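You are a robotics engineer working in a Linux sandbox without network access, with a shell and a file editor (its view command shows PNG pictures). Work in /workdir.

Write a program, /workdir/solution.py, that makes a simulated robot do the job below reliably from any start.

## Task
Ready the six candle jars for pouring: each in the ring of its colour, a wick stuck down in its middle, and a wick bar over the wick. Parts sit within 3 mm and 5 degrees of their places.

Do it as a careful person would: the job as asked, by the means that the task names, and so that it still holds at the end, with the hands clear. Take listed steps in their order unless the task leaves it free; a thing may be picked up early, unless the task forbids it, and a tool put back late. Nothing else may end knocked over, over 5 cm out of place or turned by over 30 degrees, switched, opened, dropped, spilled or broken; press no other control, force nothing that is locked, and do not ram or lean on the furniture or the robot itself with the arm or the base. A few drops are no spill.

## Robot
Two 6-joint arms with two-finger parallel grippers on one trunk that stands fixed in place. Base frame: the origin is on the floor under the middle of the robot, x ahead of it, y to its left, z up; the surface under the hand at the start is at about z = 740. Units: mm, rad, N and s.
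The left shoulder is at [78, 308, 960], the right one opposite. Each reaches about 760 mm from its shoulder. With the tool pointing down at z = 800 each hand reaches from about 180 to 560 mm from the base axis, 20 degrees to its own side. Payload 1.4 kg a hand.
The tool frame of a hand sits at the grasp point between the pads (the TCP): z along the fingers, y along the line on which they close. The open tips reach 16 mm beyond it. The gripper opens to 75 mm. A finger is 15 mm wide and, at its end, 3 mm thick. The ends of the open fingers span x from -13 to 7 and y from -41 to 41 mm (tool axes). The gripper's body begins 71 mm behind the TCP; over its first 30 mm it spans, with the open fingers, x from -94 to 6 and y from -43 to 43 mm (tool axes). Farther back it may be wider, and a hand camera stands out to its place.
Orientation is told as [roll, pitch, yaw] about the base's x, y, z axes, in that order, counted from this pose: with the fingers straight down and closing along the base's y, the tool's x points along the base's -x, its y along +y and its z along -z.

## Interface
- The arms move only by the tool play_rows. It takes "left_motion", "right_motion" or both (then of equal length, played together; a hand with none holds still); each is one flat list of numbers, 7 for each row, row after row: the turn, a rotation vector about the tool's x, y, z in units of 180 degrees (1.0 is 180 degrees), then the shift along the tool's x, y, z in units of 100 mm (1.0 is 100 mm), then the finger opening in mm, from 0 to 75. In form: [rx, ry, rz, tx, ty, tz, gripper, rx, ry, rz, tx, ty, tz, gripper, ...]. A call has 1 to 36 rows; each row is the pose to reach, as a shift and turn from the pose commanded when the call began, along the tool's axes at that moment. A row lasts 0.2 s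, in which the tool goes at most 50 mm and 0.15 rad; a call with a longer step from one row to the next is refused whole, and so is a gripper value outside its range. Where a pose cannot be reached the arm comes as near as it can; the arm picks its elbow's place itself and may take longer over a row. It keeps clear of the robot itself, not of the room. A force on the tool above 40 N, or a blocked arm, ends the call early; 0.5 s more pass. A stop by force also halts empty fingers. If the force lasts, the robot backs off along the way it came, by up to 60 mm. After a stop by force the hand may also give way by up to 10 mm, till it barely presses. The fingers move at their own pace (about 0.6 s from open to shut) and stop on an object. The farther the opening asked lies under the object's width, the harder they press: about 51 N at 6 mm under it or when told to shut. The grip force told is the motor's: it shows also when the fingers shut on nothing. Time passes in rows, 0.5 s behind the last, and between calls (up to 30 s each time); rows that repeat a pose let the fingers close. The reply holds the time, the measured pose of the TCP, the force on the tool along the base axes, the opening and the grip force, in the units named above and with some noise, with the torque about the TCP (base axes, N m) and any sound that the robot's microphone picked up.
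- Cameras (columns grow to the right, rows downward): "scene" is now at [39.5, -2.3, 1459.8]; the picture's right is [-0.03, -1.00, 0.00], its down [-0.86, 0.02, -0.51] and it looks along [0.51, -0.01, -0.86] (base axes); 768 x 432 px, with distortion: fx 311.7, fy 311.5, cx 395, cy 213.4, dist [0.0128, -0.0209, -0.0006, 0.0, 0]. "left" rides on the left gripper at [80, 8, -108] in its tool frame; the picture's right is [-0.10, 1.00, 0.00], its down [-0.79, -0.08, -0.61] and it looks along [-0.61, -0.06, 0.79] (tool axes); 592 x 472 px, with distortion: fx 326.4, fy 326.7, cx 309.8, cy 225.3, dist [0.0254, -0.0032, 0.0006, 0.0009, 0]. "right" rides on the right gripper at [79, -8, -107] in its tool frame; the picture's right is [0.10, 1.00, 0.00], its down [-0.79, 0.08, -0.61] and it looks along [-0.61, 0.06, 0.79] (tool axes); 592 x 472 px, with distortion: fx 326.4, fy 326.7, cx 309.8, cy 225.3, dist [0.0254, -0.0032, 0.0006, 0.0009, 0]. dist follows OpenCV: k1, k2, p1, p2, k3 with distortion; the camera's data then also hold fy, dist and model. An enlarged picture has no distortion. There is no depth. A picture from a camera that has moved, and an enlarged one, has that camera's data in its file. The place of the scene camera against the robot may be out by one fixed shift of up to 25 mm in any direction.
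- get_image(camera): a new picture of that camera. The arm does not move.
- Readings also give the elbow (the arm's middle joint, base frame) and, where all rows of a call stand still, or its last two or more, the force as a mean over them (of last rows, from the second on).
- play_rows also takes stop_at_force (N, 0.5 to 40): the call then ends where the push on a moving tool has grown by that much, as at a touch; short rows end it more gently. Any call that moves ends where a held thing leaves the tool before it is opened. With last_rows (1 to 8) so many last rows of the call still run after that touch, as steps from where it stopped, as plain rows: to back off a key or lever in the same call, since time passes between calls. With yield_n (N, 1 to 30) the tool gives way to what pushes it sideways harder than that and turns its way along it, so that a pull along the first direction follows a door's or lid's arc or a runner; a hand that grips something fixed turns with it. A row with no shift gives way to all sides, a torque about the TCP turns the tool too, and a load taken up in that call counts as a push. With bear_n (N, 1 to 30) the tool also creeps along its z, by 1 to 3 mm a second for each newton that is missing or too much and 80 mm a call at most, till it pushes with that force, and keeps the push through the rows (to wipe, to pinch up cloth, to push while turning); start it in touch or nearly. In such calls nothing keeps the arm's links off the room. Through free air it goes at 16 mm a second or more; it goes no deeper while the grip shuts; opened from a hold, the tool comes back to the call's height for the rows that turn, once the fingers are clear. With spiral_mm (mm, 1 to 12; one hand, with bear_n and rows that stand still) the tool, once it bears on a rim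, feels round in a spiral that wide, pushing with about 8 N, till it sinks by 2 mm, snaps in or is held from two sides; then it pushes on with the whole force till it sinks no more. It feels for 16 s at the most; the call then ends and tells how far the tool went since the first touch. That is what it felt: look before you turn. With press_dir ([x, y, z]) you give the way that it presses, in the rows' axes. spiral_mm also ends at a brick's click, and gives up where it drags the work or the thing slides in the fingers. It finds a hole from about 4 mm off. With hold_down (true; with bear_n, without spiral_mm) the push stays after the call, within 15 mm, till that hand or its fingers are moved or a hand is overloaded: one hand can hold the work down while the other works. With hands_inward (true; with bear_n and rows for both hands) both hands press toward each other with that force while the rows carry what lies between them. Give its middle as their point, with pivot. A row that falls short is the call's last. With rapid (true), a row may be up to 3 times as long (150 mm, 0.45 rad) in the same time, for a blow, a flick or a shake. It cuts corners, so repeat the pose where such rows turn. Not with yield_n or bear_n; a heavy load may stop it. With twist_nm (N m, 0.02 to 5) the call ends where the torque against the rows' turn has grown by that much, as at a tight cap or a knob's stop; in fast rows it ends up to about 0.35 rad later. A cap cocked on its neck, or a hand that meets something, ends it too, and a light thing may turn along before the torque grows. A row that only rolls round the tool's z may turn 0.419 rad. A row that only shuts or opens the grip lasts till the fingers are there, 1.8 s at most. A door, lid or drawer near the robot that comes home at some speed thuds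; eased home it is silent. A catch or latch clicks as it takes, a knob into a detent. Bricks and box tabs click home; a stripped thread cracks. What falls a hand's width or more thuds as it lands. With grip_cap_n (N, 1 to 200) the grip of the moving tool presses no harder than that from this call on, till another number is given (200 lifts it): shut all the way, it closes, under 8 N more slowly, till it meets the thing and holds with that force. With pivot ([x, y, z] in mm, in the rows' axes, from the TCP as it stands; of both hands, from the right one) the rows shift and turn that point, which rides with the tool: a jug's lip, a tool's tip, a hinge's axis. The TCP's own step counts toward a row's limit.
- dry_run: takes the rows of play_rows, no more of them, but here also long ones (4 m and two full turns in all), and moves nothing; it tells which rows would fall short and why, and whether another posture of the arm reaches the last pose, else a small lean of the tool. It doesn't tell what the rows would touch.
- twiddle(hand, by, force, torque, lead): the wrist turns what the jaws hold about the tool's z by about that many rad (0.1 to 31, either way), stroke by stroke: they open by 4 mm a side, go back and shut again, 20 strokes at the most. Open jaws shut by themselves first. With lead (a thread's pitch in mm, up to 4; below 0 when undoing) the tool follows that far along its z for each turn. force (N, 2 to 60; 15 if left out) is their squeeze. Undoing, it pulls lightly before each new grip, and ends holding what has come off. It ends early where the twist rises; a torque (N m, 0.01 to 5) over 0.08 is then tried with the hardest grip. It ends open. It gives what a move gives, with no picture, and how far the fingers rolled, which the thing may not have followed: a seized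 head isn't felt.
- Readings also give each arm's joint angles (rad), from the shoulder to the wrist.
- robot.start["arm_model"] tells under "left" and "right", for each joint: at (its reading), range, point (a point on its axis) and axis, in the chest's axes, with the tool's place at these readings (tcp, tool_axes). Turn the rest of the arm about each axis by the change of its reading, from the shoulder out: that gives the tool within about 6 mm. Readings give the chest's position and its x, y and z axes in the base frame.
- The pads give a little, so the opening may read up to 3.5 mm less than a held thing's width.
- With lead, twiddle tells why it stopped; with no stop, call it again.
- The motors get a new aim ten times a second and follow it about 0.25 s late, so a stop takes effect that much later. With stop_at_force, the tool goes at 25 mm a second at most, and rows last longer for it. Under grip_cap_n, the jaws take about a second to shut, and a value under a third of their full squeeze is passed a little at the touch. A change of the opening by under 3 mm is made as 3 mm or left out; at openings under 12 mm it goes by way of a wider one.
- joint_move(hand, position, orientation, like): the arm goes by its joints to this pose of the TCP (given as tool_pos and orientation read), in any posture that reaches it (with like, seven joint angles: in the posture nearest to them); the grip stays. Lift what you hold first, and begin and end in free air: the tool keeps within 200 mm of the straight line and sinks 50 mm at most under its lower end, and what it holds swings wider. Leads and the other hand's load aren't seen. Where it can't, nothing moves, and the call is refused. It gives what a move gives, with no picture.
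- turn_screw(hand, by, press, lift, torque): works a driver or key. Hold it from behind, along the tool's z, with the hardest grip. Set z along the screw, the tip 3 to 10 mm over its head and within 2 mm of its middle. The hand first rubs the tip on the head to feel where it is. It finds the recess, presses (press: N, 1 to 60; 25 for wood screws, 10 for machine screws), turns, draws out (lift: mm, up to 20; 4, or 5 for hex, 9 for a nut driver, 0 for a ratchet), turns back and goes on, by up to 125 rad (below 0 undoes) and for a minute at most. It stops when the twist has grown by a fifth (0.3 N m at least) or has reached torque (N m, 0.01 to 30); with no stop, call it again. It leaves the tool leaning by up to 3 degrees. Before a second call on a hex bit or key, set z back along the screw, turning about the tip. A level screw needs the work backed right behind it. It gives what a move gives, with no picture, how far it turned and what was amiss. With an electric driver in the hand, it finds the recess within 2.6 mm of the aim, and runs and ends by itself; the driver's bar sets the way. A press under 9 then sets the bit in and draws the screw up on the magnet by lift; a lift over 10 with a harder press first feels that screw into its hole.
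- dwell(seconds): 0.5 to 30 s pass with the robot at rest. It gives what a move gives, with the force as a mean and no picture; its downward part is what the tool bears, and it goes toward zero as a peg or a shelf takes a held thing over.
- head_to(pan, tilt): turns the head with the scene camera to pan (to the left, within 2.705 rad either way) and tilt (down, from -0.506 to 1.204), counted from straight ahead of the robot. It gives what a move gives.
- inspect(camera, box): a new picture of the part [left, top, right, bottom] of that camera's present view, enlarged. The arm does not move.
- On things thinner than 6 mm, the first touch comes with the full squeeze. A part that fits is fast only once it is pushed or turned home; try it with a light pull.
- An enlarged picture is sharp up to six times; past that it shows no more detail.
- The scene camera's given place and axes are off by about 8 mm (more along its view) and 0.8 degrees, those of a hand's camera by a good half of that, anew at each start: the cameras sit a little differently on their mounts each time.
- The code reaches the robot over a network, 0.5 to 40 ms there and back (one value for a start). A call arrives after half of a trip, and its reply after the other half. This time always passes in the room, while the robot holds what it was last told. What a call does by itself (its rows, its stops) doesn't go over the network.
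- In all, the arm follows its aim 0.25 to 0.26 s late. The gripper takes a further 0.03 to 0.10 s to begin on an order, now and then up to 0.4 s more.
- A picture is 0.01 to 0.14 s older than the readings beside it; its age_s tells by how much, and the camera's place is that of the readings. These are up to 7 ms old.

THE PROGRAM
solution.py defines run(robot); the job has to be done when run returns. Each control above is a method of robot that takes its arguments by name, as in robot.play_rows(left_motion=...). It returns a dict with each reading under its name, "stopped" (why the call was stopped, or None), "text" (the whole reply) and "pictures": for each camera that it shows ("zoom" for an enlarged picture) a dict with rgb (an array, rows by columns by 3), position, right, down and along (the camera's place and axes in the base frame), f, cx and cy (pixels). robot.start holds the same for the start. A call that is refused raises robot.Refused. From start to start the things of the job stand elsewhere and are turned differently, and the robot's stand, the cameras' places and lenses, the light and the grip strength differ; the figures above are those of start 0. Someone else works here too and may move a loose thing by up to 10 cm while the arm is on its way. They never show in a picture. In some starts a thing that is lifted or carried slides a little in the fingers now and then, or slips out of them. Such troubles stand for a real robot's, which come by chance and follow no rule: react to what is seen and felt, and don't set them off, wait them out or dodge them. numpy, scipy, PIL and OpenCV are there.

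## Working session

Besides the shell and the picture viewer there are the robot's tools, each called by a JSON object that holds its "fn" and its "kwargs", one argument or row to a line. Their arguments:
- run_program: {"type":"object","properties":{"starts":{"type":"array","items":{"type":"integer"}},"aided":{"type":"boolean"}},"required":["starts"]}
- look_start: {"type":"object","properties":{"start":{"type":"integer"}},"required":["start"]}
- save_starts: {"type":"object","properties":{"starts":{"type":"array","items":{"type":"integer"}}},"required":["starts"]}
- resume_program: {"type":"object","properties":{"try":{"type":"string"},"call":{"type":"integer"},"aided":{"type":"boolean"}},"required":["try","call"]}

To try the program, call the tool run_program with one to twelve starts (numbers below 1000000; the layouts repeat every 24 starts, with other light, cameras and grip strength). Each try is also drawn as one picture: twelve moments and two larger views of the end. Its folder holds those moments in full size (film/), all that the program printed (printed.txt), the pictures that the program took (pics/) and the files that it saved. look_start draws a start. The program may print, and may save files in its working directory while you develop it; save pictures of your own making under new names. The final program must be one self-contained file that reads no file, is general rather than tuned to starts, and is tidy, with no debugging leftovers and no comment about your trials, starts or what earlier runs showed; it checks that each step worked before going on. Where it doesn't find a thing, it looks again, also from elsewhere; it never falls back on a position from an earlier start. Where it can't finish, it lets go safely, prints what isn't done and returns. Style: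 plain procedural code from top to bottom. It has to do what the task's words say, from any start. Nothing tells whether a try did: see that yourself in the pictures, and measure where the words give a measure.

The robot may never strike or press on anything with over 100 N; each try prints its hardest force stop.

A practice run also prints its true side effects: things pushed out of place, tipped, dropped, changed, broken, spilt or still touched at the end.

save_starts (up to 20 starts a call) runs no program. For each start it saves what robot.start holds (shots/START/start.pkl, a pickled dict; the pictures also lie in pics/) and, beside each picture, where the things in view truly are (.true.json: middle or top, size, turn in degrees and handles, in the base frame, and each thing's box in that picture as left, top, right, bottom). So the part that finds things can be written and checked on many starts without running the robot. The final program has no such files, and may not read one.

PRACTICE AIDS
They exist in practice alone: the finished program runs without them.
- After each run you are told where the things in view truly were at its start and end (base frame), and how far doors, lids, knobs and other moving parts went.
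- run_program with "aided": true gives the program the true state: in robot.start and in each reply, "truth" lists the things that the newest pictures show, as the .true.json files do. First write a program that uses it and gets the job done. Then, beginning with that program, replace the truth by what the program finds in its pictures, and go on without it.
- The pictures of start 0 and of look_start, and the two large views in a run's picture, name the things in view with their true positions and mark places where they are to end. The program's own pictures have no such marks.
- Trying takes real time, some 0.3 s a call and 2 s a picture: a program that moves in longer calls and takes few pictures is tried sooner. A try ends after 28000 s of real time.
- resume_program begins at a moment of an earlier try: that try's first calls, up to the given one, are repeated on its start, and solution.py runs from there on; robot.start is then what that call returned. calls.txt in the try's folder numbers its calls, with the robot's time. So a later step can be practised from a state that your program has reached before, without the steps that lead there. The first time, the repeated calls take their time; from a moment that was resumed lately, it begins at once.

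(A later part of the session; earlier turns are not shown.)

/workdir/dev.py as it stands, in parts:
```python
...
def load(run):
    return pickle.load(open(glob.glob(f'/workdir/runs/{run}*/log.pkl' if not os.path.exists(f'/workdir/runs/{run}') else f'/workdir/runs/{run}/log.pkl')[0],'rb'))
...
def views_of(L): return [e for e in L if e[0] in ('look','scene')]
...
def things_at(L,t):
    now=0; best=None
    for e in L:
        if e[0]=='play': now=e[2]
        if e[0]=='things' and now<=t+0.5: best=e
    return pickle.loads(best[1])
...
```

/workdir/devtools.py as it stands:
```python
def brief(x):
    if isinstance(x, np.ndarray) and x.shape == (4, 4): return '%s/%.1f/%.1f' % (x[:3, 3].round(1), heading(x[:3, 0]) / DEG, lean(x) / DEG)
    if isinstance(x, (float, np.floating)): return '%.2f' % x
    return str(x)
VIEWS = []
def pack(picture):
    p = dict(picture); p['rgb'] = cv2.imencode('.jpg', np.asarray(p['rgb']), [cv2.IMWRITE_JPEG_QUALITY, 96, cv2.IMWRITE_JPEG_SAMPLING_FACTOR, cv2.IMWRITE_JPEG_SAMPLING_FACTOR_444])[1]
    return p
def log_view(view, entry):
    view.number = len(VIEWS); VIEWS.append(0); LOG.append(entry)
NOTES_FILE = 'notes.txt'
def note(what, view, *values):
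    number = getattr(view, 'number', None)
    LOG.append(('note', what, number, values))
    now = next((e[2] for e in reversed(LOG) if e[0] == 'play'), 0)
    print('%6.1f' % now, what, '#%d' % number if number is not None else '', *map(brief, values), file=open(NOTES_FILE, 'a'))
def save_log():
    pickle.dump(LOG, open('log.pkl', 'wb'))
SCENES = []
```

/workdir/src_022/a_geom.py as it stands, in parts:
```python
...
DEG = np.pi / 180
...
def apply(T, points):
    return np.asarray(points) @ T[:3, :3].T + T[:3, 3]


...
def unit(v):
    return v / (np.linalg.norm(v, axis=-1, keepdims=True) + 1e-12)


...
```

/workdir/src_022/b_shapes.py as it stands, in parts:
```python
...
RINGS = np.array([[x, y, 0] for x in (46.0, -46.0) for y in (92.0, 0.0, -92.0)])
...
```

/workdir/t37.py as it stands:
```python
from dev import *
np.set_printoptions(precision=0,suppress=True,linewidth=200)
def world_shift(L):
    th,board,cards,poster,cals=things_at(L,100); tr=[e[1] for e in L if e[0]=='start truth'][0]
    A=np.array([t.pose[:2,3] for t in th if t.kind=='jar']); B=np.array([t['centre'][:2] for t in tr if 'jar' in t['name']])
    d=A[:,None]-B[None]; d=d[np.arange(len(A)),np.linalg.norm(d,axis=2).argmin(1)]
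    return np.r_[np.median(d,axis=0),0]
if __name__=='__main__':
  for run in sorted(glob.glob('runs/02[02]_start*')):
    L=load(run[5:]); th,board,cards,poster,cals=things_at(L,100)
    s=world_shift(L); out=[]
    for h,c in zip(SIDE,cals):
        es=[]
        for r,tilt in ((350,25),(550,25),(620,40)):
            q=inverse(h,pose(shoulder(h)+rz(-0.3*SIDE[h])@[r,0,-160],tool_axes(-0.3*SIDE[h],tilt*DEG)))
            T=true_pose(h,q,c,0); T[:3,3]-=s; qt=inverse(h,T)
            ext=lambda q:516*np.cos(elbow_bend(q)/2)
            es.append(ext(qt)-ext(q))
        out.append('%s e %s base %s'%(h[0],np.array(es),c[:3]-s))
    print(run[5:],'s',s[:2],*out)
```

View /workdir/v/a.png

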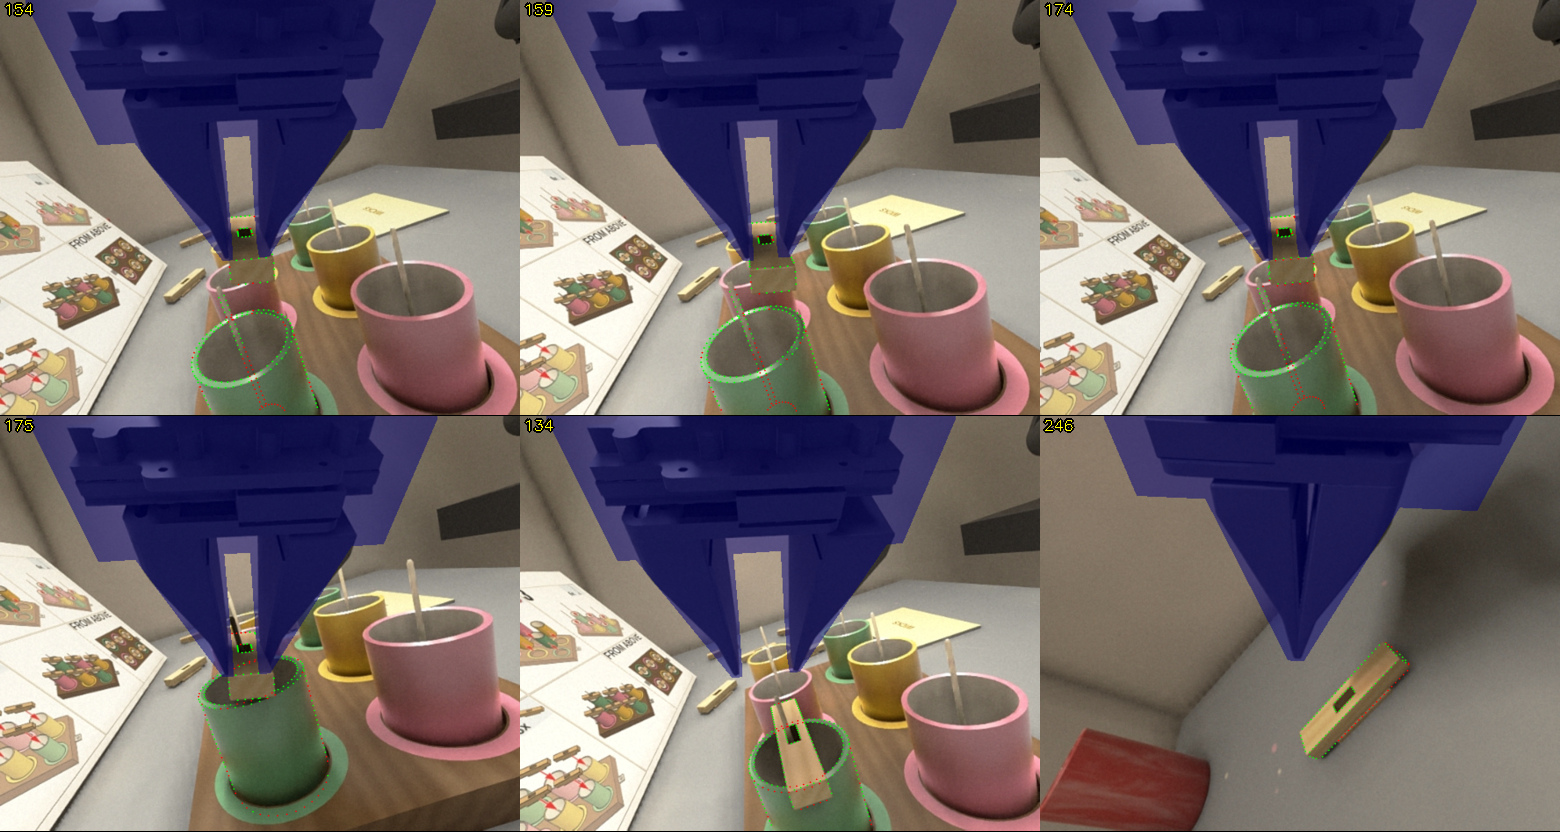

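```bash
cd /workdir && cat > t38.py <<'E'
from dev import *
from t37 import world_shift
np.set_printoptions(precision=1,suppress=True,linewidth=200)
def cases(run,kind='wick'):
    """measure notes with the true offset of the thing from its seat"""
    L=load(run); board=things_at(L,100)[1]; V=views_of(L)
    tr=[t for e in L if e[0]=='end truth' for t in e[1] if 'jar' in t['name'] and abs(t['centre'][2]-782)<2]
    rings=apply(board,RINGS)[:,:2]; s0=world_shift(L)[:2]
    s=np.mean([rings[np.linalg.norm(rings-s0-t['centre'][:2],axis=1).argmin()]-t['centre'][:2] for t in tr],axis=0)
    epoch=np.zeros(6,int); known={}; pend=[]; name={'wick':'tabbed wick','bar':'wick bar','jar':'candle jar'}[kind]; now=0; things=None
    for e in L:
        if e[0]=='play': now=e[2]
        if e[0]=='things': things=e
        if e[0]=='note' and e[1] in('grip','eased','sunk'): epoch+=1
        if e[0]=='look' and e[7]:
            for t in e[7]:
                d=np.linalg.norm(rings-s-t['centre'][:2],axis=1)
                if t['name']==name and d.min()<20 and abs(t['centre'][2]-{'wick':802,'bar':815,'jar':782}[kind])<6: known[d.argmin(),epoch[0]]=np.array(t['centre'][:2])+s-rings[d.argmin()]
        if e[0]=='note' and e[1]=='measure' and e[3][0]==kind: pend.append((e[2],e[3][1],e[3][3][:2],epoch[0],now,things))
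    for n,ring,shift,ep,now,things in pend:
        if (ring,ep) in known:
            cam=(V[n][2] if V[n][0]=='scene' else V[n][4])[:3,3]; sight=np.r_[rings[ring],846]-cam; u=unit(sight[:2])
            yield SimpleNamespace(run=run,n=n,ring=ring,scene=V[n][0]=='scene',true=known[ring,ep],est=shift,u=u,elev=np.arctan2(-sight[2],np.hypot(*sight[:2]))/DEG,e=V[n],now=now,things=things)
def stats(C,est=lambda c:c.est):
    for lab,sel in (('scene',lambda c:c.scene),('hand<20',lambda c:not c.scene and c.elev<20),('hand20-35',lambda c:not c.scene and 20<=c.elev<35),('hand35-50',lambda c:not c.scene and 35<=c.elev<50),('hand>50',lambda c:not c.scene and c.elev>=50)):
        E=np.array([[(est(c)-c.true)@c.u,(est(c)-c.true)@[-c.u[1],c.u[0]]] for c in C if sel(c)])
        if len(E): print(lab,len(E),'depth pct',np.percentile(E[:,0],[2,16,50,84,98]),'lateral',np.percentile(E[:,1],[2,16,50,84,98]))
GOOD=['022_start%d'%k for k in (2,4,5,6,8,9,10,12,19,20)]
if __name__=='__main__':
    C=[c for r in GOOD for c in cases(r)]; stats(C)
    for r in GOOD:
        E=np.array([[(c.est-c.true)@c.u,(c.est-c.true)@[-c.u[1],c.u[0]]] for c in C if c.scene and c.run==r]); print(r,len(E),'scene depth',np.percentile(E[:,0],[5,50,95]),'lat',np.percentile(E[:,1],[5,50,95]))
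E
python3 t38.py; python3 acc.py 022 2>&1 | tail -40 | cut -c1-200
```

```text
scene 986 depth pct [-3.  -1.6  0.1  1.8  2.6] lateral [-1.8 -0.8  0.1  0.6  1.4]
hand<20 9 depth pct [-1.7 -1.1 -0.   3.7  7.6] lateral [-1.6 -1.   0.8  1.1  1.8]
hand20-35 77 depth pct [-6.5 -1.7 -0.1  5.7 13. ] lateral [-1.4 -0.7  0.1  1.   1.5]
hand35-50 43 depth pct [-7.6 -3.3 -0.4  0.8  2.2] lateral [-13.9  -0.8   0.    0.9   1.8]
hand>50 12 depth pct [-1.5 -0.8  0.1  1.2  1.4] lateral [-0.9 -0.8  0.2  1.2  2.3]
022_start2 67 scene depth [-1.4  0.4  2.1] lat [-0.4  0.7  1.2]
022_start4 133 scene depth [-1.6 -0.1  2.3] lat [-1.8 -0.8  0.6]
022_start5 122 scene depth [-1.6  0.9  2.1] lat [-0.2  0.4  1.4]
022_start6 162 scene depth [-0.7  0.3  2. ] lat [-1.3  0.2  0.4]
022_start8 178 scene depth [-5.5 -0.5  2.2] lat [-1.3 -0.1  0.3]
022_start9 62 scene depth [-2.4 -0.6  0.3] lat [-0.   0.8  1.1]
022_start10 62 scene depth [-0.4  0.3  1.8] lat [-0.7  0.3  0.6]
022_start12 91 scene depth [-1.6  0.3  2.6] lat [-1.2 -0.4  1.1]
022_start19 63 scene depth [-2.2  0.3  2.2] lat [-1.8 -0.7  1.4]
022_start20 46 scene depth [-3.   0.6  2.7] lat [-1.2 -0.4  0.3]
022_start10  jar n6 abs1.2 rel0.0 z0 turn0 tilt0 | wick n5 abs1.3 rel1.0 z0 turn0 tilt0 | bar n5 abs1.0 rel1.0 z0 turn1 tilt0 |
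022_start12  jar n6 abs1.2 rel0.0 z1 turn0 tilt2 | wick n5 abs2.3 rel3.0 z1 turn0 tilt2 | bar n5 abs1.4 rel2.0 z1 turn1 tilt2 |
022_start16  jar n1 abs0.0 rel0.0 z0 turn0 tilt0 | wick n1 abs0.0 rel0.0 z0 turn0 tilt0 |
022_start19  jar n6 abs1.2 rel0.0 z0 turn0 tilt0 | wick n5 abs1.2 rel2.0 z0 turn0 tilt0 | bar n5 abs2.3 rel1.4 z0 turn2 tilt0 |
022_start2  jar n6 abs1.7 rel0.0 z0 turn0 tilt0 | wick n5 abs1.7 rel2.2 z0 turn0 tilt0 | bar n5 abs1.3 rel1.4 z0 turn0 tilt0 |
022_start20  jar n5 abs1.3 rel0.0 z0 turn0 tilt0 | wick n4 abs5.1 rel4.1 z0 turn0 tilt2 | bar n5 abs2.0 rel1.0 z0 turn1 tilt0 |
022_start4  jar n6 abs1.7 rel0.0 z0 turn0 tilt0 | wick n5 abs1.9 rel1.4 z0 turn0 tilt0 | bar n5 abs2.2 rel2.0 z0 turn1 tilt0 |
022_start5  jar n6 abs0.5 rel0.0 z1 turn0 tilt2 | wick n5 abs1.1 rel1.0 z0 turn0 tilt0 | bar n5 abs1.1 rel1.4 z0 turn2 tilt0 |
022_start6  jar n6 abs0.8 rel0.0 z0 turn0 tilt0 | wick n5 abs1.4 rel1.4 z0 turn0 tilt0 | bar n5 abs1.8 rel1.4 z0 turn0 tilt0 |
022_start7  jar n5 abs0.9 rel0.0 z0 turn0 tilt0 | wick n1 abs10.3 rel10.8 z1 turn0 tilt13 | bar n1 abs1.8 rel2.2 z0 turn10 tilt0 |
022_start8  jar n6 abs1.6 rel0.0 z0 turn0 tilt0 | wick n5 abs3.4 rel4.2 z0 turn0 tilt1 | bar n5 abs2.0 rel2.2 z4 turn0 tilt180 |
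022_start9  jar n5 abs1.2 rel0.0 z0 turn0 tilt0 | wick n4 abs2.5 rel2.2 z0 turn0 tilt0 | bar n4 abs1.2 rel1.4 z0 turn0 tilt0 |
('bar', 'hand') 49 mean [-0.    0.01] sd [0.63 0.69] max [1.59 1.59 1.92]
('bar', 'scene') 50 mean [ 0.16 -0.02] sd [0.7 0.6] max [1.61 2.   2.15]
('bar', 'true') 50 mean [0.2  0.01] sd [1.01 0.6 ] max [2.01 2.19 2.32]
('jar', 'hand') 64 mean [-0.01  0.01] sd [0.62 0.5 ] max [1.5  1.52 2.1 ]
('jar', 'scene') 64 mean [-0.28 -0.04] sd [0.53 0.43] max [1.32 1.41 1.5 ]
('jar', 'true') 64 mean [0. 0.] sd [0.71 0.52] max [1.65 1.67 1.67]
('wick', 'hand') 50 mean [-0.48  0.09] sd [1.68 0.96] max [ 3.11  4.65 10.29]
('wick', 'late') 49 mean [ 0.3  -0.17] sd [1.89 0.85] max [ 2.86  3.45 10.84]
('wick', 'scene') 46 mean [-0.35 -0.13] sd [1.8  0.78] max [ 2.46  5.05 10.53]
('wick', 'true') 50 mean [ 0.56 -0.09] sd [1.71 0.94] max [ 3.37  5.14 10.32]
```

```bash
cd /workdir && ls && wc -l src/* && cat build.py ed.py && cat src/a_geom.py src/b_shapes.py
```

```text
acc.py
an1.py
an2.py
an3.py
base.py
build.py
dev.py
devrun.py
devtools.py
ed.py
exp1.py
exp10.py
exp11.py
exp12.py
exp2.py
exp3.py
exp4.py
exp5.py
exp6.py
exp7.py
exp8.py
exp9.py
kin.py
lint.py
mont.py
p1.py
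p2.py
p3.py
pics
runs
shots
solution.py
src
src_019
src_020
src_022
start0
summ.py
t0.py
t1.py
t10.py
t11.py
t12.py
t13.py
t14.py
t15.py
t16.py
t17.py
t18.py
t19.py
t2.py
t20.py
t21.py
t22.py
t23.py
t24.py
t25.py
t26.py
t27.py
t28.py
t29.py
t3.py
t30.py
t31.py
t32.py
t33.py
t34.py
t35.py
t36.py
t37.py
t38.py
t4.py
t5.py
t6.py
t7.py
t8.py
t9.py
tools.py
v
  164 src/a_geom.py
  166 src/b_shapes.py
  172 src/c_vision.py
  273 src/d_arm.py
  389 src/e_scene.py
  264 src/f_plan.py
  281 src/g_hands.py
  149 src/h_job.py
 1858 total
import sys,glob,re
src=''.join(open(f).read() for f in sorted(glob.glob('/workdir/src/[a-z]_*.py')))
extra=sys.argv[1] if len(sys.argv)>1 else None
if extra=='final':
    src=''.join(l for l in src.splitlines(True) if not l.rstrip().endswith('# DEV')).rstrip()+'\n'
else:
    src+='\nLOG=[]\nimport pickle,time\nnp.set_printoptions(precision=2,suppress=True,linewidth=190)\n'+open('/workdir/devtools.py').read()+open('/workdir/'+(extra or 'devrun.py')).read()
open('/workdir/solution.py','w').write(src); compile(src,'solution.py','exec'); print(len(src.splitlines()),'lines')
def sub(path,old,new):
    path='/workdir/src/'+path; s=open(path).read(); assert s.count(old)==1,(path,old,s.count(old)); open(path,'w').write(s.replace(old,new))
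def between(path,a,b,new):
    path='/workdir/src/'+path; s=open(path).read(); i=s.index(a); j=s.index(b,i) if b else len(s); open(path,'w').write(s[:i]+new+s[j:])
"""Ready six candle jars: jars into their rings, wicks into the jars, bars over the wicks.

Units are mm, rad and N. A pose is a 4 x 4 matrix. The world is the robot's base frame, tied to
the ring board: both arms and the scene camera are calibrated against its rings.
"""
from collections import Counter
from functools import lru_cache
from itertools import product
from types import SimpleNamespace

import cv2
import numpy as np
from scipy.optimize import least_squares
from scipy.spatial import ConvexHull
from scipy.spatial.transform import Rotation

# ---------------------------------------------------------------- geometry

DEG = np.pi / 180
EZ = np.array([0.0, 0.0, 1.0])


def rx(a):
    c, s = np.cos(a), np.sin(a)
    return np.array([[1, 0, 0], [0, c, -s], [0, s, c]])


def ry(a):
    c, s = np.cos(a), np.sin(a)
    return np.array([[c, 0, s], [0, 1, 0], [-s, 0, c]])


def rz(a):
    c, s = np.cos(a), np.sin(a)
    return np.array([[c, -s, 0], [s, c, 0], [0, 0, 1]])


def rot(vector):
    return cv2.Rodrigues(np.asarray(vector, float))[0]


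def rotvec(R):
    return Rotation.from_matrix(R).as_rotvec()


def pose(p=(0, 0, 0), R=np.eye(3)):
    T = np.eye(4)
    T[:3, :3], T[:3, 3] = R, p
    return T


def inv(T):
    return pose(-T[:3, :3].T @ T[:3, 3], T[:3, :3].T)


def apply(T, points):
    return np.asarray(points) @ T[:3, :3].T + T[:3, 3]


def nudged(T, step):
    """T shifted by step[:3] and turned about its own origin by step[3:], both in outer axes."""
    return pose(T[:3, 3] + step[:3], rot(step[3:]) @ T[:3, :3])


def shifted(T, shift):
    return pose(T[:3, 3] + shift, T[:3, :3])


def step_to(A, B):
    """The step for which nudged(A, step) is B."""
    return np.r_[B[:3, 3] - A[:3, 3], rotvec(B[:3, :3] @ A[:3, :3].T)]


def unit(v):
    return v / (np.linalg.norm(v, axis=-1, keepdims=True) + 1e-12)


def wrap(angle, period=2 * np.pi):
    return (angle + period / 2) % period - period / 2


def heading(v):
    return np.arctan2(v[1], v[0])


def lean(T):
    """Angle between a thing's own z and the vertical."""
    return np.arccos(np.clip(T[2, 2], -1, 1))


def upright(T):
    return pose(T[:3, 3], rz(heading(T[:3, 0])))


# ---------------------------------------------------------------- the arm's kinematics
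# Joints: yaw, shoulder, elbow, wrist pitch, wrist swing, roll. With all at 0 the tool points down.

SIDE = {"left": 1, "right": -1}
DOWN = np.diag([-1.0, 1.0, -1.0])
UPPER_ARM, FOREARM, WRIST = 264.0, np.array([245.0, 0, 60]), 74.0
TO_TCP = np.array([-44, 0, -166.3])
STRAIGHT = -np.arctan2(FOREARM[0], FOREARM[2])
Q_MIN = np.array([-2.5, -1.5, STRAIGHT + 0.12, -3.05, -1.48, -2.01])
Q_MAX = np.array([2.5, 2.0, 1.42, -0.07, 1.48, 2.01])


def shoulder(hand):
    return np.array([60.0, 300.0 * SIDE[hand], 960.0])


def chain(hand, q):
    """The tool's pose, and a point on and the direction of each joint's axis."""
    R0 = rz(q[0])
    R1 = R0 @ ry(q[1])
    R2 = R1 @ ry(q[2])
    R3 = R2 @ ry(q[3])
    R4 = R3 @ rx(q[4])
    R5 = R4 @ rz(q[5])
    points = np.cumsum([shoulder(hand), 20 * R0[:, 0], UPPER_ARM * R1[:, 2], R2 @ FOREARM,
                        -WRIST * R3[:, 2], np.zeros(3)], axis=0)
    axes = np.array([EZ, R0[:, 1], R0[:, 1], R0[:, 1], R3[:, 0], R4[:, 2]])
    return pose(points[5] + R5 @ TO_TCP, R5 @ DOWN), points, axes


def forward(hand, q):
    return chain(hand, q)[0]


def inverse(hand, T):
    """Joint angles for a tool pose; out of reach, the elbow comes out straight."""
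    R = T[:3, :3] @ DOWN
    w = T[:3, 3] - R @ TO_TCP - shoulder(hand)
    yaw = heading(w)
    M = rz(-yaw) @ R
    pitch = np.arctan2(M[0, 2], M[2, 2])
    r = np.hypot(w[0], w[1]) - 20 + WRIST * np.sin(pitch)
    z = w[2] + WRIST * np.cos(pitch)
    fore = np.linalg.norm(FOREARM)
    bend = np.arccos(np.clip((r * r + z * z - UPPER_ARM ** 2 - fore ** 2) / (2 * UPPER_ARM * fore), -1, 1))
    lift = np.arctan2(r, z) - np.arctan2(fore * np.sin(bend), UPPER_ARM + fore * np.cos(bend))
    elbow = bend + STRAIGHT
    return np.array([yaw, lift, elbow, pitch - lift - elbow, -np.arcsin(np.clip(M[1, 2], -1, 1)),
                     np.arctan2(M[1, 0], M[1, 1])])


def within_limits(q, margin=0.0):
    return bool(np.all(q > Q_MIN + margin) and np.all(q < Q_MAX - margin))


def tool_axes(yaw, tilt, roll=0.0):
    """Fingers tilted from straight down toward the heading yaw, the camera on the low side."""
    return rz(yaw) @ rx(roll) @ ry(-tilt) @ DOWN


def gravity_torque(hand, q):
    """What the arm's own weight loads each joint with, in N m."""
    T, points, axes = chain(hand, q)
    centres = np.vstack([(points[1:4] + points[2:5]) / 2, points[4], apply(T, [-40, 0, -100])])
    mass = np.array([1.47, 0.98, 0.47, 0.4, 0.6])
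    carried = np.arange(1, 6) >= np.arange(6)[:, None]
    lever = ((centres - points[:, None]) * (mass * carried)[..., None]).sum(1)
    return -9.81e-3 * (axes[:, 0] * lever[:, 1] - axes[:, 1] * lever[:, 0])


# ---------------------------------------------------------------- shapes
# A part's origin is the middle of its underside, the board's and the card's the middle of its top.

TABLE = 740.0
BOARD_HALF, BOARD_TOP = np.array([95.0, 140.0]), 760.0
CARD_HALF, CARD_TOP = np.array([95.0, 55.0]), 745.0
RINGS = np.array([[x, y, 0] for x in (46.0, -46.0) for y in (92.0, 0.0, -92.0)])
RING_OUTER, POCKET_RADIUS, POCKET_DEPTH = 37.0, 29.0, 8.0
JAR_RADIUS, JAR_BORE, JAR_HEIGHT, JAR_FLOOR = 28.0, 25.0, 60.0, 6.0
TAB_RADIUS, TAB_HEIGHT, WICK_RADIUS, WICK_HEIGHT = 10.0, 1.9, 1.4, 88.0
BAR_HALF, BAR_HEIGHT, BOSS_HALF, BOSS_HEIGHT = np.array([38.0, 8.5]), 14.0, np.array([22.0, 8.5]), 4.0
SLOT_HALF = np.array([8.0, 3.5])
JAR_FLANK, JAR_FOOT = (26.9, 27.8), 26.0


def circle(radius, z, count):
    a = (np.arange(count) + 0.5) * 2 * np.pi / count
    return np.c_[radius * np.cos(a), radius * np.sin(a), np.full(count, z)]


def prism(radius, low, high, count=16):
    return np.vstack([circle(radius, low, count), circle(radius, high, count)])


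def block(half, low, high):
    return np.array([[x * half[0], y * half[1], z] for x in (-1, 1) for y in (-1, 1) for z in (low, high)])


# The corners of each shape's convex pieces.
PIECES = {
    "jar": [prism(JAR_RADIUS, 0, JAR_HEIGHT, 24)],
    "wick": [prism(TAB_RADIUS, 0, TAB_HEIGHT, 12), prism(WICK_RADIUS, 0, WICK_HEIGHT, 4)],
    "bar": [block(BAR_HALF, BOSS_HEIGHT, BAR_HEIGHT), block(BOSS_HALF, 0, BOSS_HEIGHT)],
}


def hand_pieces(hand, width):
    """Both fingers, the gripper's body, its motor, the camera's stalk and the camera, in tool axes."""
    profile = [(6, 16, 2.5), (-3, 15, 2.5), (6, 0, 5), (-18, 0, 5), (6, -64, 26), (-60, -44, 12), (-80, -64, 12)]
    fingers = [np.array([[x, side * (width / 2 + t), z] for x, z, thick in profile for t in (0, thick)])
               for side in (-1, 1)]
    y = 8 * SIDE[hand]
    camera = np.array([[x, y + t, z] for x, z in ((100, -124), (86, -106), (66, -120), (84, -138)) for t in (-14, 14)])
    return fingers + [block((50, 43), -95, -58) + [-44, 0, 0], prism(30, -190, -93, 8) + [-44, 0, 0],
                      block((45, 10), -132, -116) + [30, y, 0], camera]


def skin(pieces, spacing):
    """Points all over the faces of convex pieces."""
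    points = []
    for corners in pieces:
        for a, b, c in corners[ConvexHull(corners).simplices]:
            count = int(max(np.linalg.norm([b - a, c - a, c - b], axis=1)) / spacing) + 1
            i, j = np.triu_indices(count + 1)
            points.append(a + np.outer(count - j, b - a) / count + np.outer(i, c - a) / count)
    points = np.vstack(list(pieces) + points)
    return points[np.unique(np.round(points / spacing), axis=0, return_index=True)[1]]


@lru_cache(None)
def part_skin(kind):
    return skin(PIECES[kind], 5.0)


@lru_cache(None)
def hand_skin(hand, width):
    """Points on the fingers, and on the rest of the hand."""
    pieces = hand_pieces(hand, width)
    return skin(pieces[:2], 4.0), skin(pieces[2:], 6.0)


def round_edge(radius, z, up, outward, eye, count):
    """Points and tangents of the circle between a flat face (up: +-1) and a round one (outward: +-1)."""
    points, radial = circle(radius, z, count), circle(1, 0, count)
    view = unit(eye - points)
    seen = (up * view[:, 2] > 0.03) | ((outward > 0) & ((radial * view).sum(1) > 0.1))
    return points[seen], np.cross(EZ, radial)[seen]


def straight_edge(a, b, spacing=3.0):
    count = max(3, int(np.linalg.norm(b - a) / spacing))
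    return a + np.outer((np.arange(count) + 1) / (count + 1), b - a), np.tile(unit(b - a), (count, 1))


def flanks(radii, low, high, eye, spacing=3.0):
    """The two lines along which a round body stands out against its background."""
    spread = np.arccos(min(1.0, radii[1] / np.hypot(eye[0], eye[1])))
    sides = [rz(heading(eye) + side * spread)[:, 0] for side in (-1, 1)]
    return [straight_edge(radii[0] * side + low * EZ, radii[1] * side + high * EZ, spacing) for side in sides]


def block_edges(half, low, high, eye, top_only=False):
    corners = block(half, low, high)
    facing = [[eye[k] < corners[0, k] - 3, eye[k] > corners[7, k] + 3] for k in range(3)]
    edges = []
    for i in range(8):
        bits = (i >> 2, i >> 1 & 1, i & 1)
        for k in range(3):
            if not bits[k] and any(facing[m][bits[m]] for m in range(3) if m != k):
                if not top_only or (bits[2] and facing[2][1]):
                    edges.append(straight_edge(corners[i], corners[i + (4 >> k)], min(3.0, half[0] / 3)))
    return edges


def outline(kind, eye):
    """Points and tangents of the edges that a shape shows to an eye, all in the shape's own axes."""
    if kind == "jar":
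        edges = [round_edge(JAR_RADIUS, JAR_HEIGHT, 1, 1, eye, 48), round_edge(JAR_BORE, JAR_HEIGHT, 1, -1, eye, 48),
                 round_edge(JAR_FOOT, 0, -1, 1, eye, 36)] + flanks(JAR_FLANK, 0, JAR_HEIGHT, eye)
    elif kind == "wick":
        edges = [round_edge(TAB_RADIUS, TAB_HEIGHT, 1, 1, eye, 32), round_edge(TAB_RADIUS, 0, -1, 1, eye, 24)]
        edges += flanks((WICK_RADIUS, WICK_RADIUS), 10, WICK_HEIGHT - 2, eye)
    elif kind == "wick end":
        edges = flanks((WICK_RADIUS, WICK_RADIUS), WICK_HEIGHT - 22, WICK_HEIGHT - 2, eye, 1.5)
    elif kind == "bar":
        edges = block_edges(BAR_HALF, BOSS_HEIGHT, BAR_HEIGHT, eye) + block_edges(SLOT_HALF, 0, BAR_HEIGHT, eye, True)
    elif kind == "card":
        edges = block_edges(CARD_HALF, TABLE - CARD_TOP, 0, eye, True)
    elif kind == "ring":
        edges = [round_edge(RING_OUTER, 0, 1, -1, eye, 48), round_edge(POCKET_RADIUS, 0, 1, -1, eye, 48)]
    else:
        rings = [(middle, outline("ring", eye - middle)) for middle in RINGS]
        edges = [(points[::2] + middle, tangents[::2]) for middle, (points, tangents) in rings]
    return np.vstack([e[0] for e in edges]), np.vstack([e[1] for e in edges])


# Obstacles are upright columns. Their footprint is what lies within thickness of the line that runs
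# round a rectangle at the distance radius: a box, a disc or a ring.

def column(T, top, half=(0, 0), thickness=0.0, radius=0.0):
    return [T[0, 3], T[1, 3], heading(T[:3, 0]), half[0], half[1], thickness, radius, top]


def plan_distances(columns, points):
    """Seen from above, how far each point (across) is from each column (down)."""
    x, y, yaw, half_x, half_y, thickness, radius, _ = np.array(columns).T[..., None]
    dx, dy, c, s = points[:, 0] - x, points[:, 1] - y, np.cos(yaw), np.sin(yaw)
    u, v = np.maximum(np.abs(c * dx + s * dy) - half_x, 0), np.maximum(np.abs(c * dy - s * dx) - half_y, 0)
    return np.maximum(np.abs(np.sqrt(u * u + v * v) - radius) - thickness, 0)


def clearance(columns, points, enough=20.0):
    """The least distance of these points from the columns, up to enough."""
    columns, centre = np.array(columns), points.mean(0)
    spread = np.linalg.norm(points[:, :2] - centre[:2], axis=1).max()
    near = plan_distances(columns, centre[None])[:, 0] < spread + enough
    near &= columns[:, -1] > points[:, 2].min() - enough
    if not near.any():
        return enough
    columns = columns[near]
    points = points[points[:, 2] < columns[:, -1].max() + enough]
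    above = np.maximum(points[:, 2] - columns[:, -1:], 0)
    return min(enough, np.sqrt(np.min(plan_distances(columns, points) ** 2 + above ** 2)))


def columns_of(kind, T):
    """A part as obstacles."""
    z = T[2, 3]
    if kind == "jar" and lean(T) < 5 * DEG:
        return [column(T, z + JAR_HEIGHT, thickness=(JAR_RADIUS - JAR_BORE) / 2, radius=(JAR_RADIUS + JAR_BORE) / 2)]
    if kind == "wick" and lean(T) < 5 * DEG:
        return [column(T, z + TAB_HEIGHT, thickness=TAB_RADIUS), column(T, z + WICK_HEIGHT, thickness=WICK_RADIUS)]
    corners = apply(T, np.vstack(PIECES[kind]))
    centre, size, turn = cv2.minAreaRect(corners[:, :2].astype(np.float32))
    return [column(pose([*centre, 0], rz(turn * DEG)), corners[:, 2].max(), np.array(size) / 2)]
```

```bash
cd /workdir && cat src/c_vision.py
```

```text
# ---------------------------------------------------------------- pictures and edge fitting

def make_view(picture):
    """A picture with its camera, and its edges as double-angle vectors of at most unit length."""
    axes = Rotation.from_matrix(np.array([picture[k] for k in ("right", "down", "along")], float).T).as_matrix()
    rgb = cv2.GaussianBlur(np.asarray(picture["rgb"], np.float32), (0, 0), 0.7)
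    gx, gy = (cv2.Scharr(rgb, -1, dx, 1 - dx) / 32 for dx in (1, 0))
    edges = np.dstack([(gx * gx - gy * gy).sum(2), 2 * (gx * gy).sum(2)])
    power = np.hypot(edges[..., 0], edges[..., 1])
    noise = 6 * np.median(power) + 4
    edges /= (cv2.dilate(power, np.ones((3, 3))) + noise)[..., None]
    return SimpleNamespace(
        given=pose(picture["position"], axes), camera=pose(picture["position"], axes), rgb=rgb, edges=edges,
        noise=np.sqrt(noise), masked=np.zeros(power.shape, np.uint8), dist=picture.get("dist"),
        focal=np.array([picture["f"], picture.get("fy") or picture["f"]]), middle=np.array([picture["cx"], picture["cy"]]))


def project(view, points):
    v = (points - view.camera[:3, 3]) @ view.camera[:3, :3]
    n = v[..., :2] / np.maximum(v[..., 2:], 5.0)
    if view.dist is not None:
        k1, k2, p1, p2 = view.dist[:4]
        x, y = np.clip(n[..., 0], -1.5, 1.5), np.clip(n[..., 1], -1.5, 1.5)
        r2 = x * x + y * y
        n = n * (1 + k1 * r2 + k2 * r2 * r2)[..., None] + np.stack(
            [2 * p1 * x * y + p2 * (r2 + 2 * x * x), p1 * (r2 + 2 * y * y) + 2 * p2 * x * y], -1)
    return n * view.focal + view.middle


def sample(image, pixels):
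    """The image at an array of pixel positions; zero outside it."""
    grid = np.asarray(pixels, np.float32)
    values = cv2.remap(image, grid.reshape(-1, grid.shape[-2], 2), None, cv2.INTER_LINEAR)
    return values.reshape(grid.shape[:-1] + image.shape[2:])


def cover(view, pieces, margin=3):
    """Mask of the picture's pixels that these convex pieces cover."""
    mask = np.zeros(view.masked.shape, np.uint8)
    for corners in pieces:
        if ((corners - view.camera[:3, 3]) @ view.camera[:3, 2]).min() > 10:
            hull = cv2.convexHull(np.clip(project(view, corners), -4000, 4000).astype(np.int32))
            cv2.fillConvexPoly(mask, hull, 1)
    return cv2.dilate(mask, np.ones((2 * margin + 1,) * 2, np.uint8))


def visible_outline(view, kind, T, hidden):
    """The outline in the shape's own axes, without what is off the picture or hidden."""
    points, tangents = outline(kind, apply(inv(T), view.camera[:3, 3]))
    if len(points) == 0:
        return points, tangents
    free = cv2.copyMakeBorder(1 - hidden[4:-4, 4:-4], 4, 4, 4, 4, cv2.BORDER_CONSTANT).astype(np.float32)
    seen = sample(free, project(view, apply(T, points))) > 0.5
    return points[seen], tangents[seen]


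def image_outline(view, points, tangents):
    """Pixels and unit normals of an outline."""
    pixels = project(view, points)
    along = unit(project(view, points + 0.3 * tangents) - pixels)
    return pixels, along[..., ::-1] * [1, -1]


def shift_rates(view, points, normals, T, spread):
    """How many pixels each edge point moves across its edge for each column of spread."""
    pixels = project(view, points)
    moves = spread[:3].T[:, None] + np.cross(spread[3:].T[:, None], points - T[:3, 3])
    return (((project(view, points + 1e-3 * moves) - pixels) * normals).sum(-1) * 1e3).T


def search(view, kind, T, spread, hidden):
    """Coarse to fine, the w for which the outline at nudged(T, spread @ w) lies best on edges."""
    rng, size = np.random.default_rng(0), spread.shape[1]
    local, local_tangents = visible_outline(view, kind, T, np.zeros_like(hidden))
    if len(local) < 12:
        return np.zeros(size)
    keep = rng.permutation(len(local))[:140]
    arms, tangents = local[keep] @ T[:3, :3].T, local_tangents[keep] @ T[:3, :3].T
    rates = shift_rates(view, arms + T[:3, 3], image_outline(view, arms + T[:3, 3], tangents)[1], T, spread)
    metric = rates.T @ rates / len(rates)
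    reach = np.sqrt(np.clip(np.linalg.eigvalsh(metric), 0, None))
    blur = 1.0
    while np.prod(np.maximum(1, 2.5 * reach / blur)) > 1500:
        blur *= 1.3
    edges = view.edges * (1 - hidden[..., None])
    w = np.vstack([np.zeros(size), rng.uniform(-2.2, 2.2, (1500, size))])
    while True:
        steps = w @ spread.T
        turns = Rotation.from_rotvec(steps[:, 3:]).as_matrix().transpose(0, 2, 1)
        pixels, n = image_outline(view, arms @ turns + (T[:3, 3] + steps[:, :3])[:, None], tangents @ turns)
        found = sample(cv2.GaussianBlur(edges, (0, 0), blur) * max(1.0, blur / 1.2), pixels)
        score = (found[..., 0] * (n[..., 0] ** 2 - n[..., 1] ** 2) + found[..., 1] * 2 * n[..., 0] * n[..., 1]).mean(1)
        w = w[np.argsort(0.004 * (w * w).sum(1) - score)[:25]]
        if blur < 0.8:
            return w[0]
        jitter = np.linalg.cholesky(np.linalg.inv(4 * np.eye(size) + metric / blur ** 2))
        w = np.vstack([w, np.repeat(w, 24, axis=0) + rng.normal(0, 0.8, (600, size)) @ jitter.T])
        blur *= 0.65


def edge_offsets(view, pixels, normals, reach):
    """How far along each normal the nearest clear edge lies, in pixels; NaN where there is none."""
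    s = np.arange(-reach - 1, reach + 1.01, 0.25)
    line = pixels[:, None] + normals[:, None] * s[:, None]
    colours = sample(view.rgb, line)
    slope = np.linalg.norm(colours[:, 4:] - colours[:, :-4], axis=2)
    s, found = s[2:-2], sample(view.edges, line)[:, 2:-2]
    double = np.c_[normals[:, 0] ** 2 - normals[:, 1] ** 2, 2 * normals[:, 0] * normals[:, 1]]
    aligned = (found * double[:, None]).sum(2) > 0.3
    peak = aligned[:, 2:-2] & (slope[:, 2:-2] >= np.max([slope[:, k:k + len(s) - 4] for k in range(5)], axis=0))
    merit = np.where(peak, np.sqrt(slope[:, 2:-2]) / (1 + (s[2:-2] / reach) ** 2), 0)
    best, rows = merit.argmax(1) + 2, np.arange(len(pixels))
    weight = np.clip(slope - 0.7 * slope[rows, best][:, None], 0, None) * (np.abs(s - s[best][:, None]) < 1.1) + 1e-9
    return np.where(merit.max(1) > 0, (weight * s).sum(1) / weight.sum(1), np.nan)


def fit(view, kind, T, spread, hidden=None):
    """Fits a shape to the picture's edges, near T.

    The columns of spread are the steps by which it may be off. The result has the pose, the number
    of edge points in view, the share of them that lie on an edge, and the fit's information matrix.
    """
    hidden = view.masked if hidden is None else view.masked | hidden
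    w = search(view, kind, T, spread, hidden)
    near = np.clip(0.65 * view.focal[0] / np.linalg.norm((T - view.camera)[:3, 3]), 1.0, 1.6)
    for reach in (3.0, 2.0, 1.5, 1.5, 1.5):
        at = nudged(T, spread @ w)
        local, tangents = visible_outline(view, kind, at, hidden)
        if len(local) < 12:
            return SimpleNamespace(pose=T, count=0, support=0.0, information=np.zeros((6, 6)))
        points = apply(at, local)
        pixels, normals = image_outline(view, points, tangents @ at[:3, :3].T)
        offsets = np.nan_to_num(edge_offsets(view, pixels, normals, reach), nan=99.0)
        weight = (offsets < 9) / (1 + (offsets / (0.4 * reach)) ** 2)
        rates = shift_rates(view, points, normals, at, np.eye(6))
        information = rates.T @ (rates * weight[:, None])
        pull = spread.T @ rates.T @ (weight * offsets) - w
        w = w + np.linalg.solve(spread.T @ information @ spread + np.eye(len(w)), pull)
    return SimpleNamespace(pose=nudged(T, spread @ w), count=len(local), support=np.mean(np.abs(offsets) < near),
                           information=information)


def leeway(shift, turn=0.0, axes=np.eye(3)):
    """A spread for fit: how far a pose may be off along and about three axes."""
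    sizes = np.r_[np.broadcast_to(shift, 3), np.broadcast_to(turn, 3)]
    return (np.kron(np.eye(2), axes) * sizes)[:, sizes > 0]


def scan(view, kind, turns, places):
    """How well a shape's outline lies on the picture's edges, for each of many turns (down) and places (across)."""
    edges, scores = cv2.GaussianBlur(view.edges, (0, 0), 1.2), np.zeros((len(turns), len(places)))
    size = 0.3 * (view.camera[2, 3] - TABLE)
    tiles = np.floor(places[:, 0] / size) * 1000 + np.floor(places[:, 1] / size)
    for tile in np.unique(tiles):
        part = places[tiles == tile]
        for k, R in enumerate(turns):
            T = pose(part.mean(0), R)
            local, tangents = outline(kind, apply(inv(T), view.camera[:3, 3]))
            skip = max(1, len(local) // 50)
            arms = local[::skip] @ R.T
            n = image_outline(view, arms + T[:3, 3], tangents[::skip] @ R.T)[1]
            double = np.c_[n[:, 0] ** 2 - n[:, 1] ** 2, 2 * n[:, 0] * n[:, 1]].ravel() / len(n)
            found = sample(edges, project(view, part[:, None] + arms))
            scores[k, tiles == tile] = found.reshape(len(part), -1) @ double
    return scores


def grid(low, high, spacing, z):
    x, y = np.meshgrid(np.arange(low[0], high[0], spacing), np.arange(low[1], high[1], spacing))
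    return np.c_[x.ravel(), y.ravel(), np.full(x.size, z)]
```

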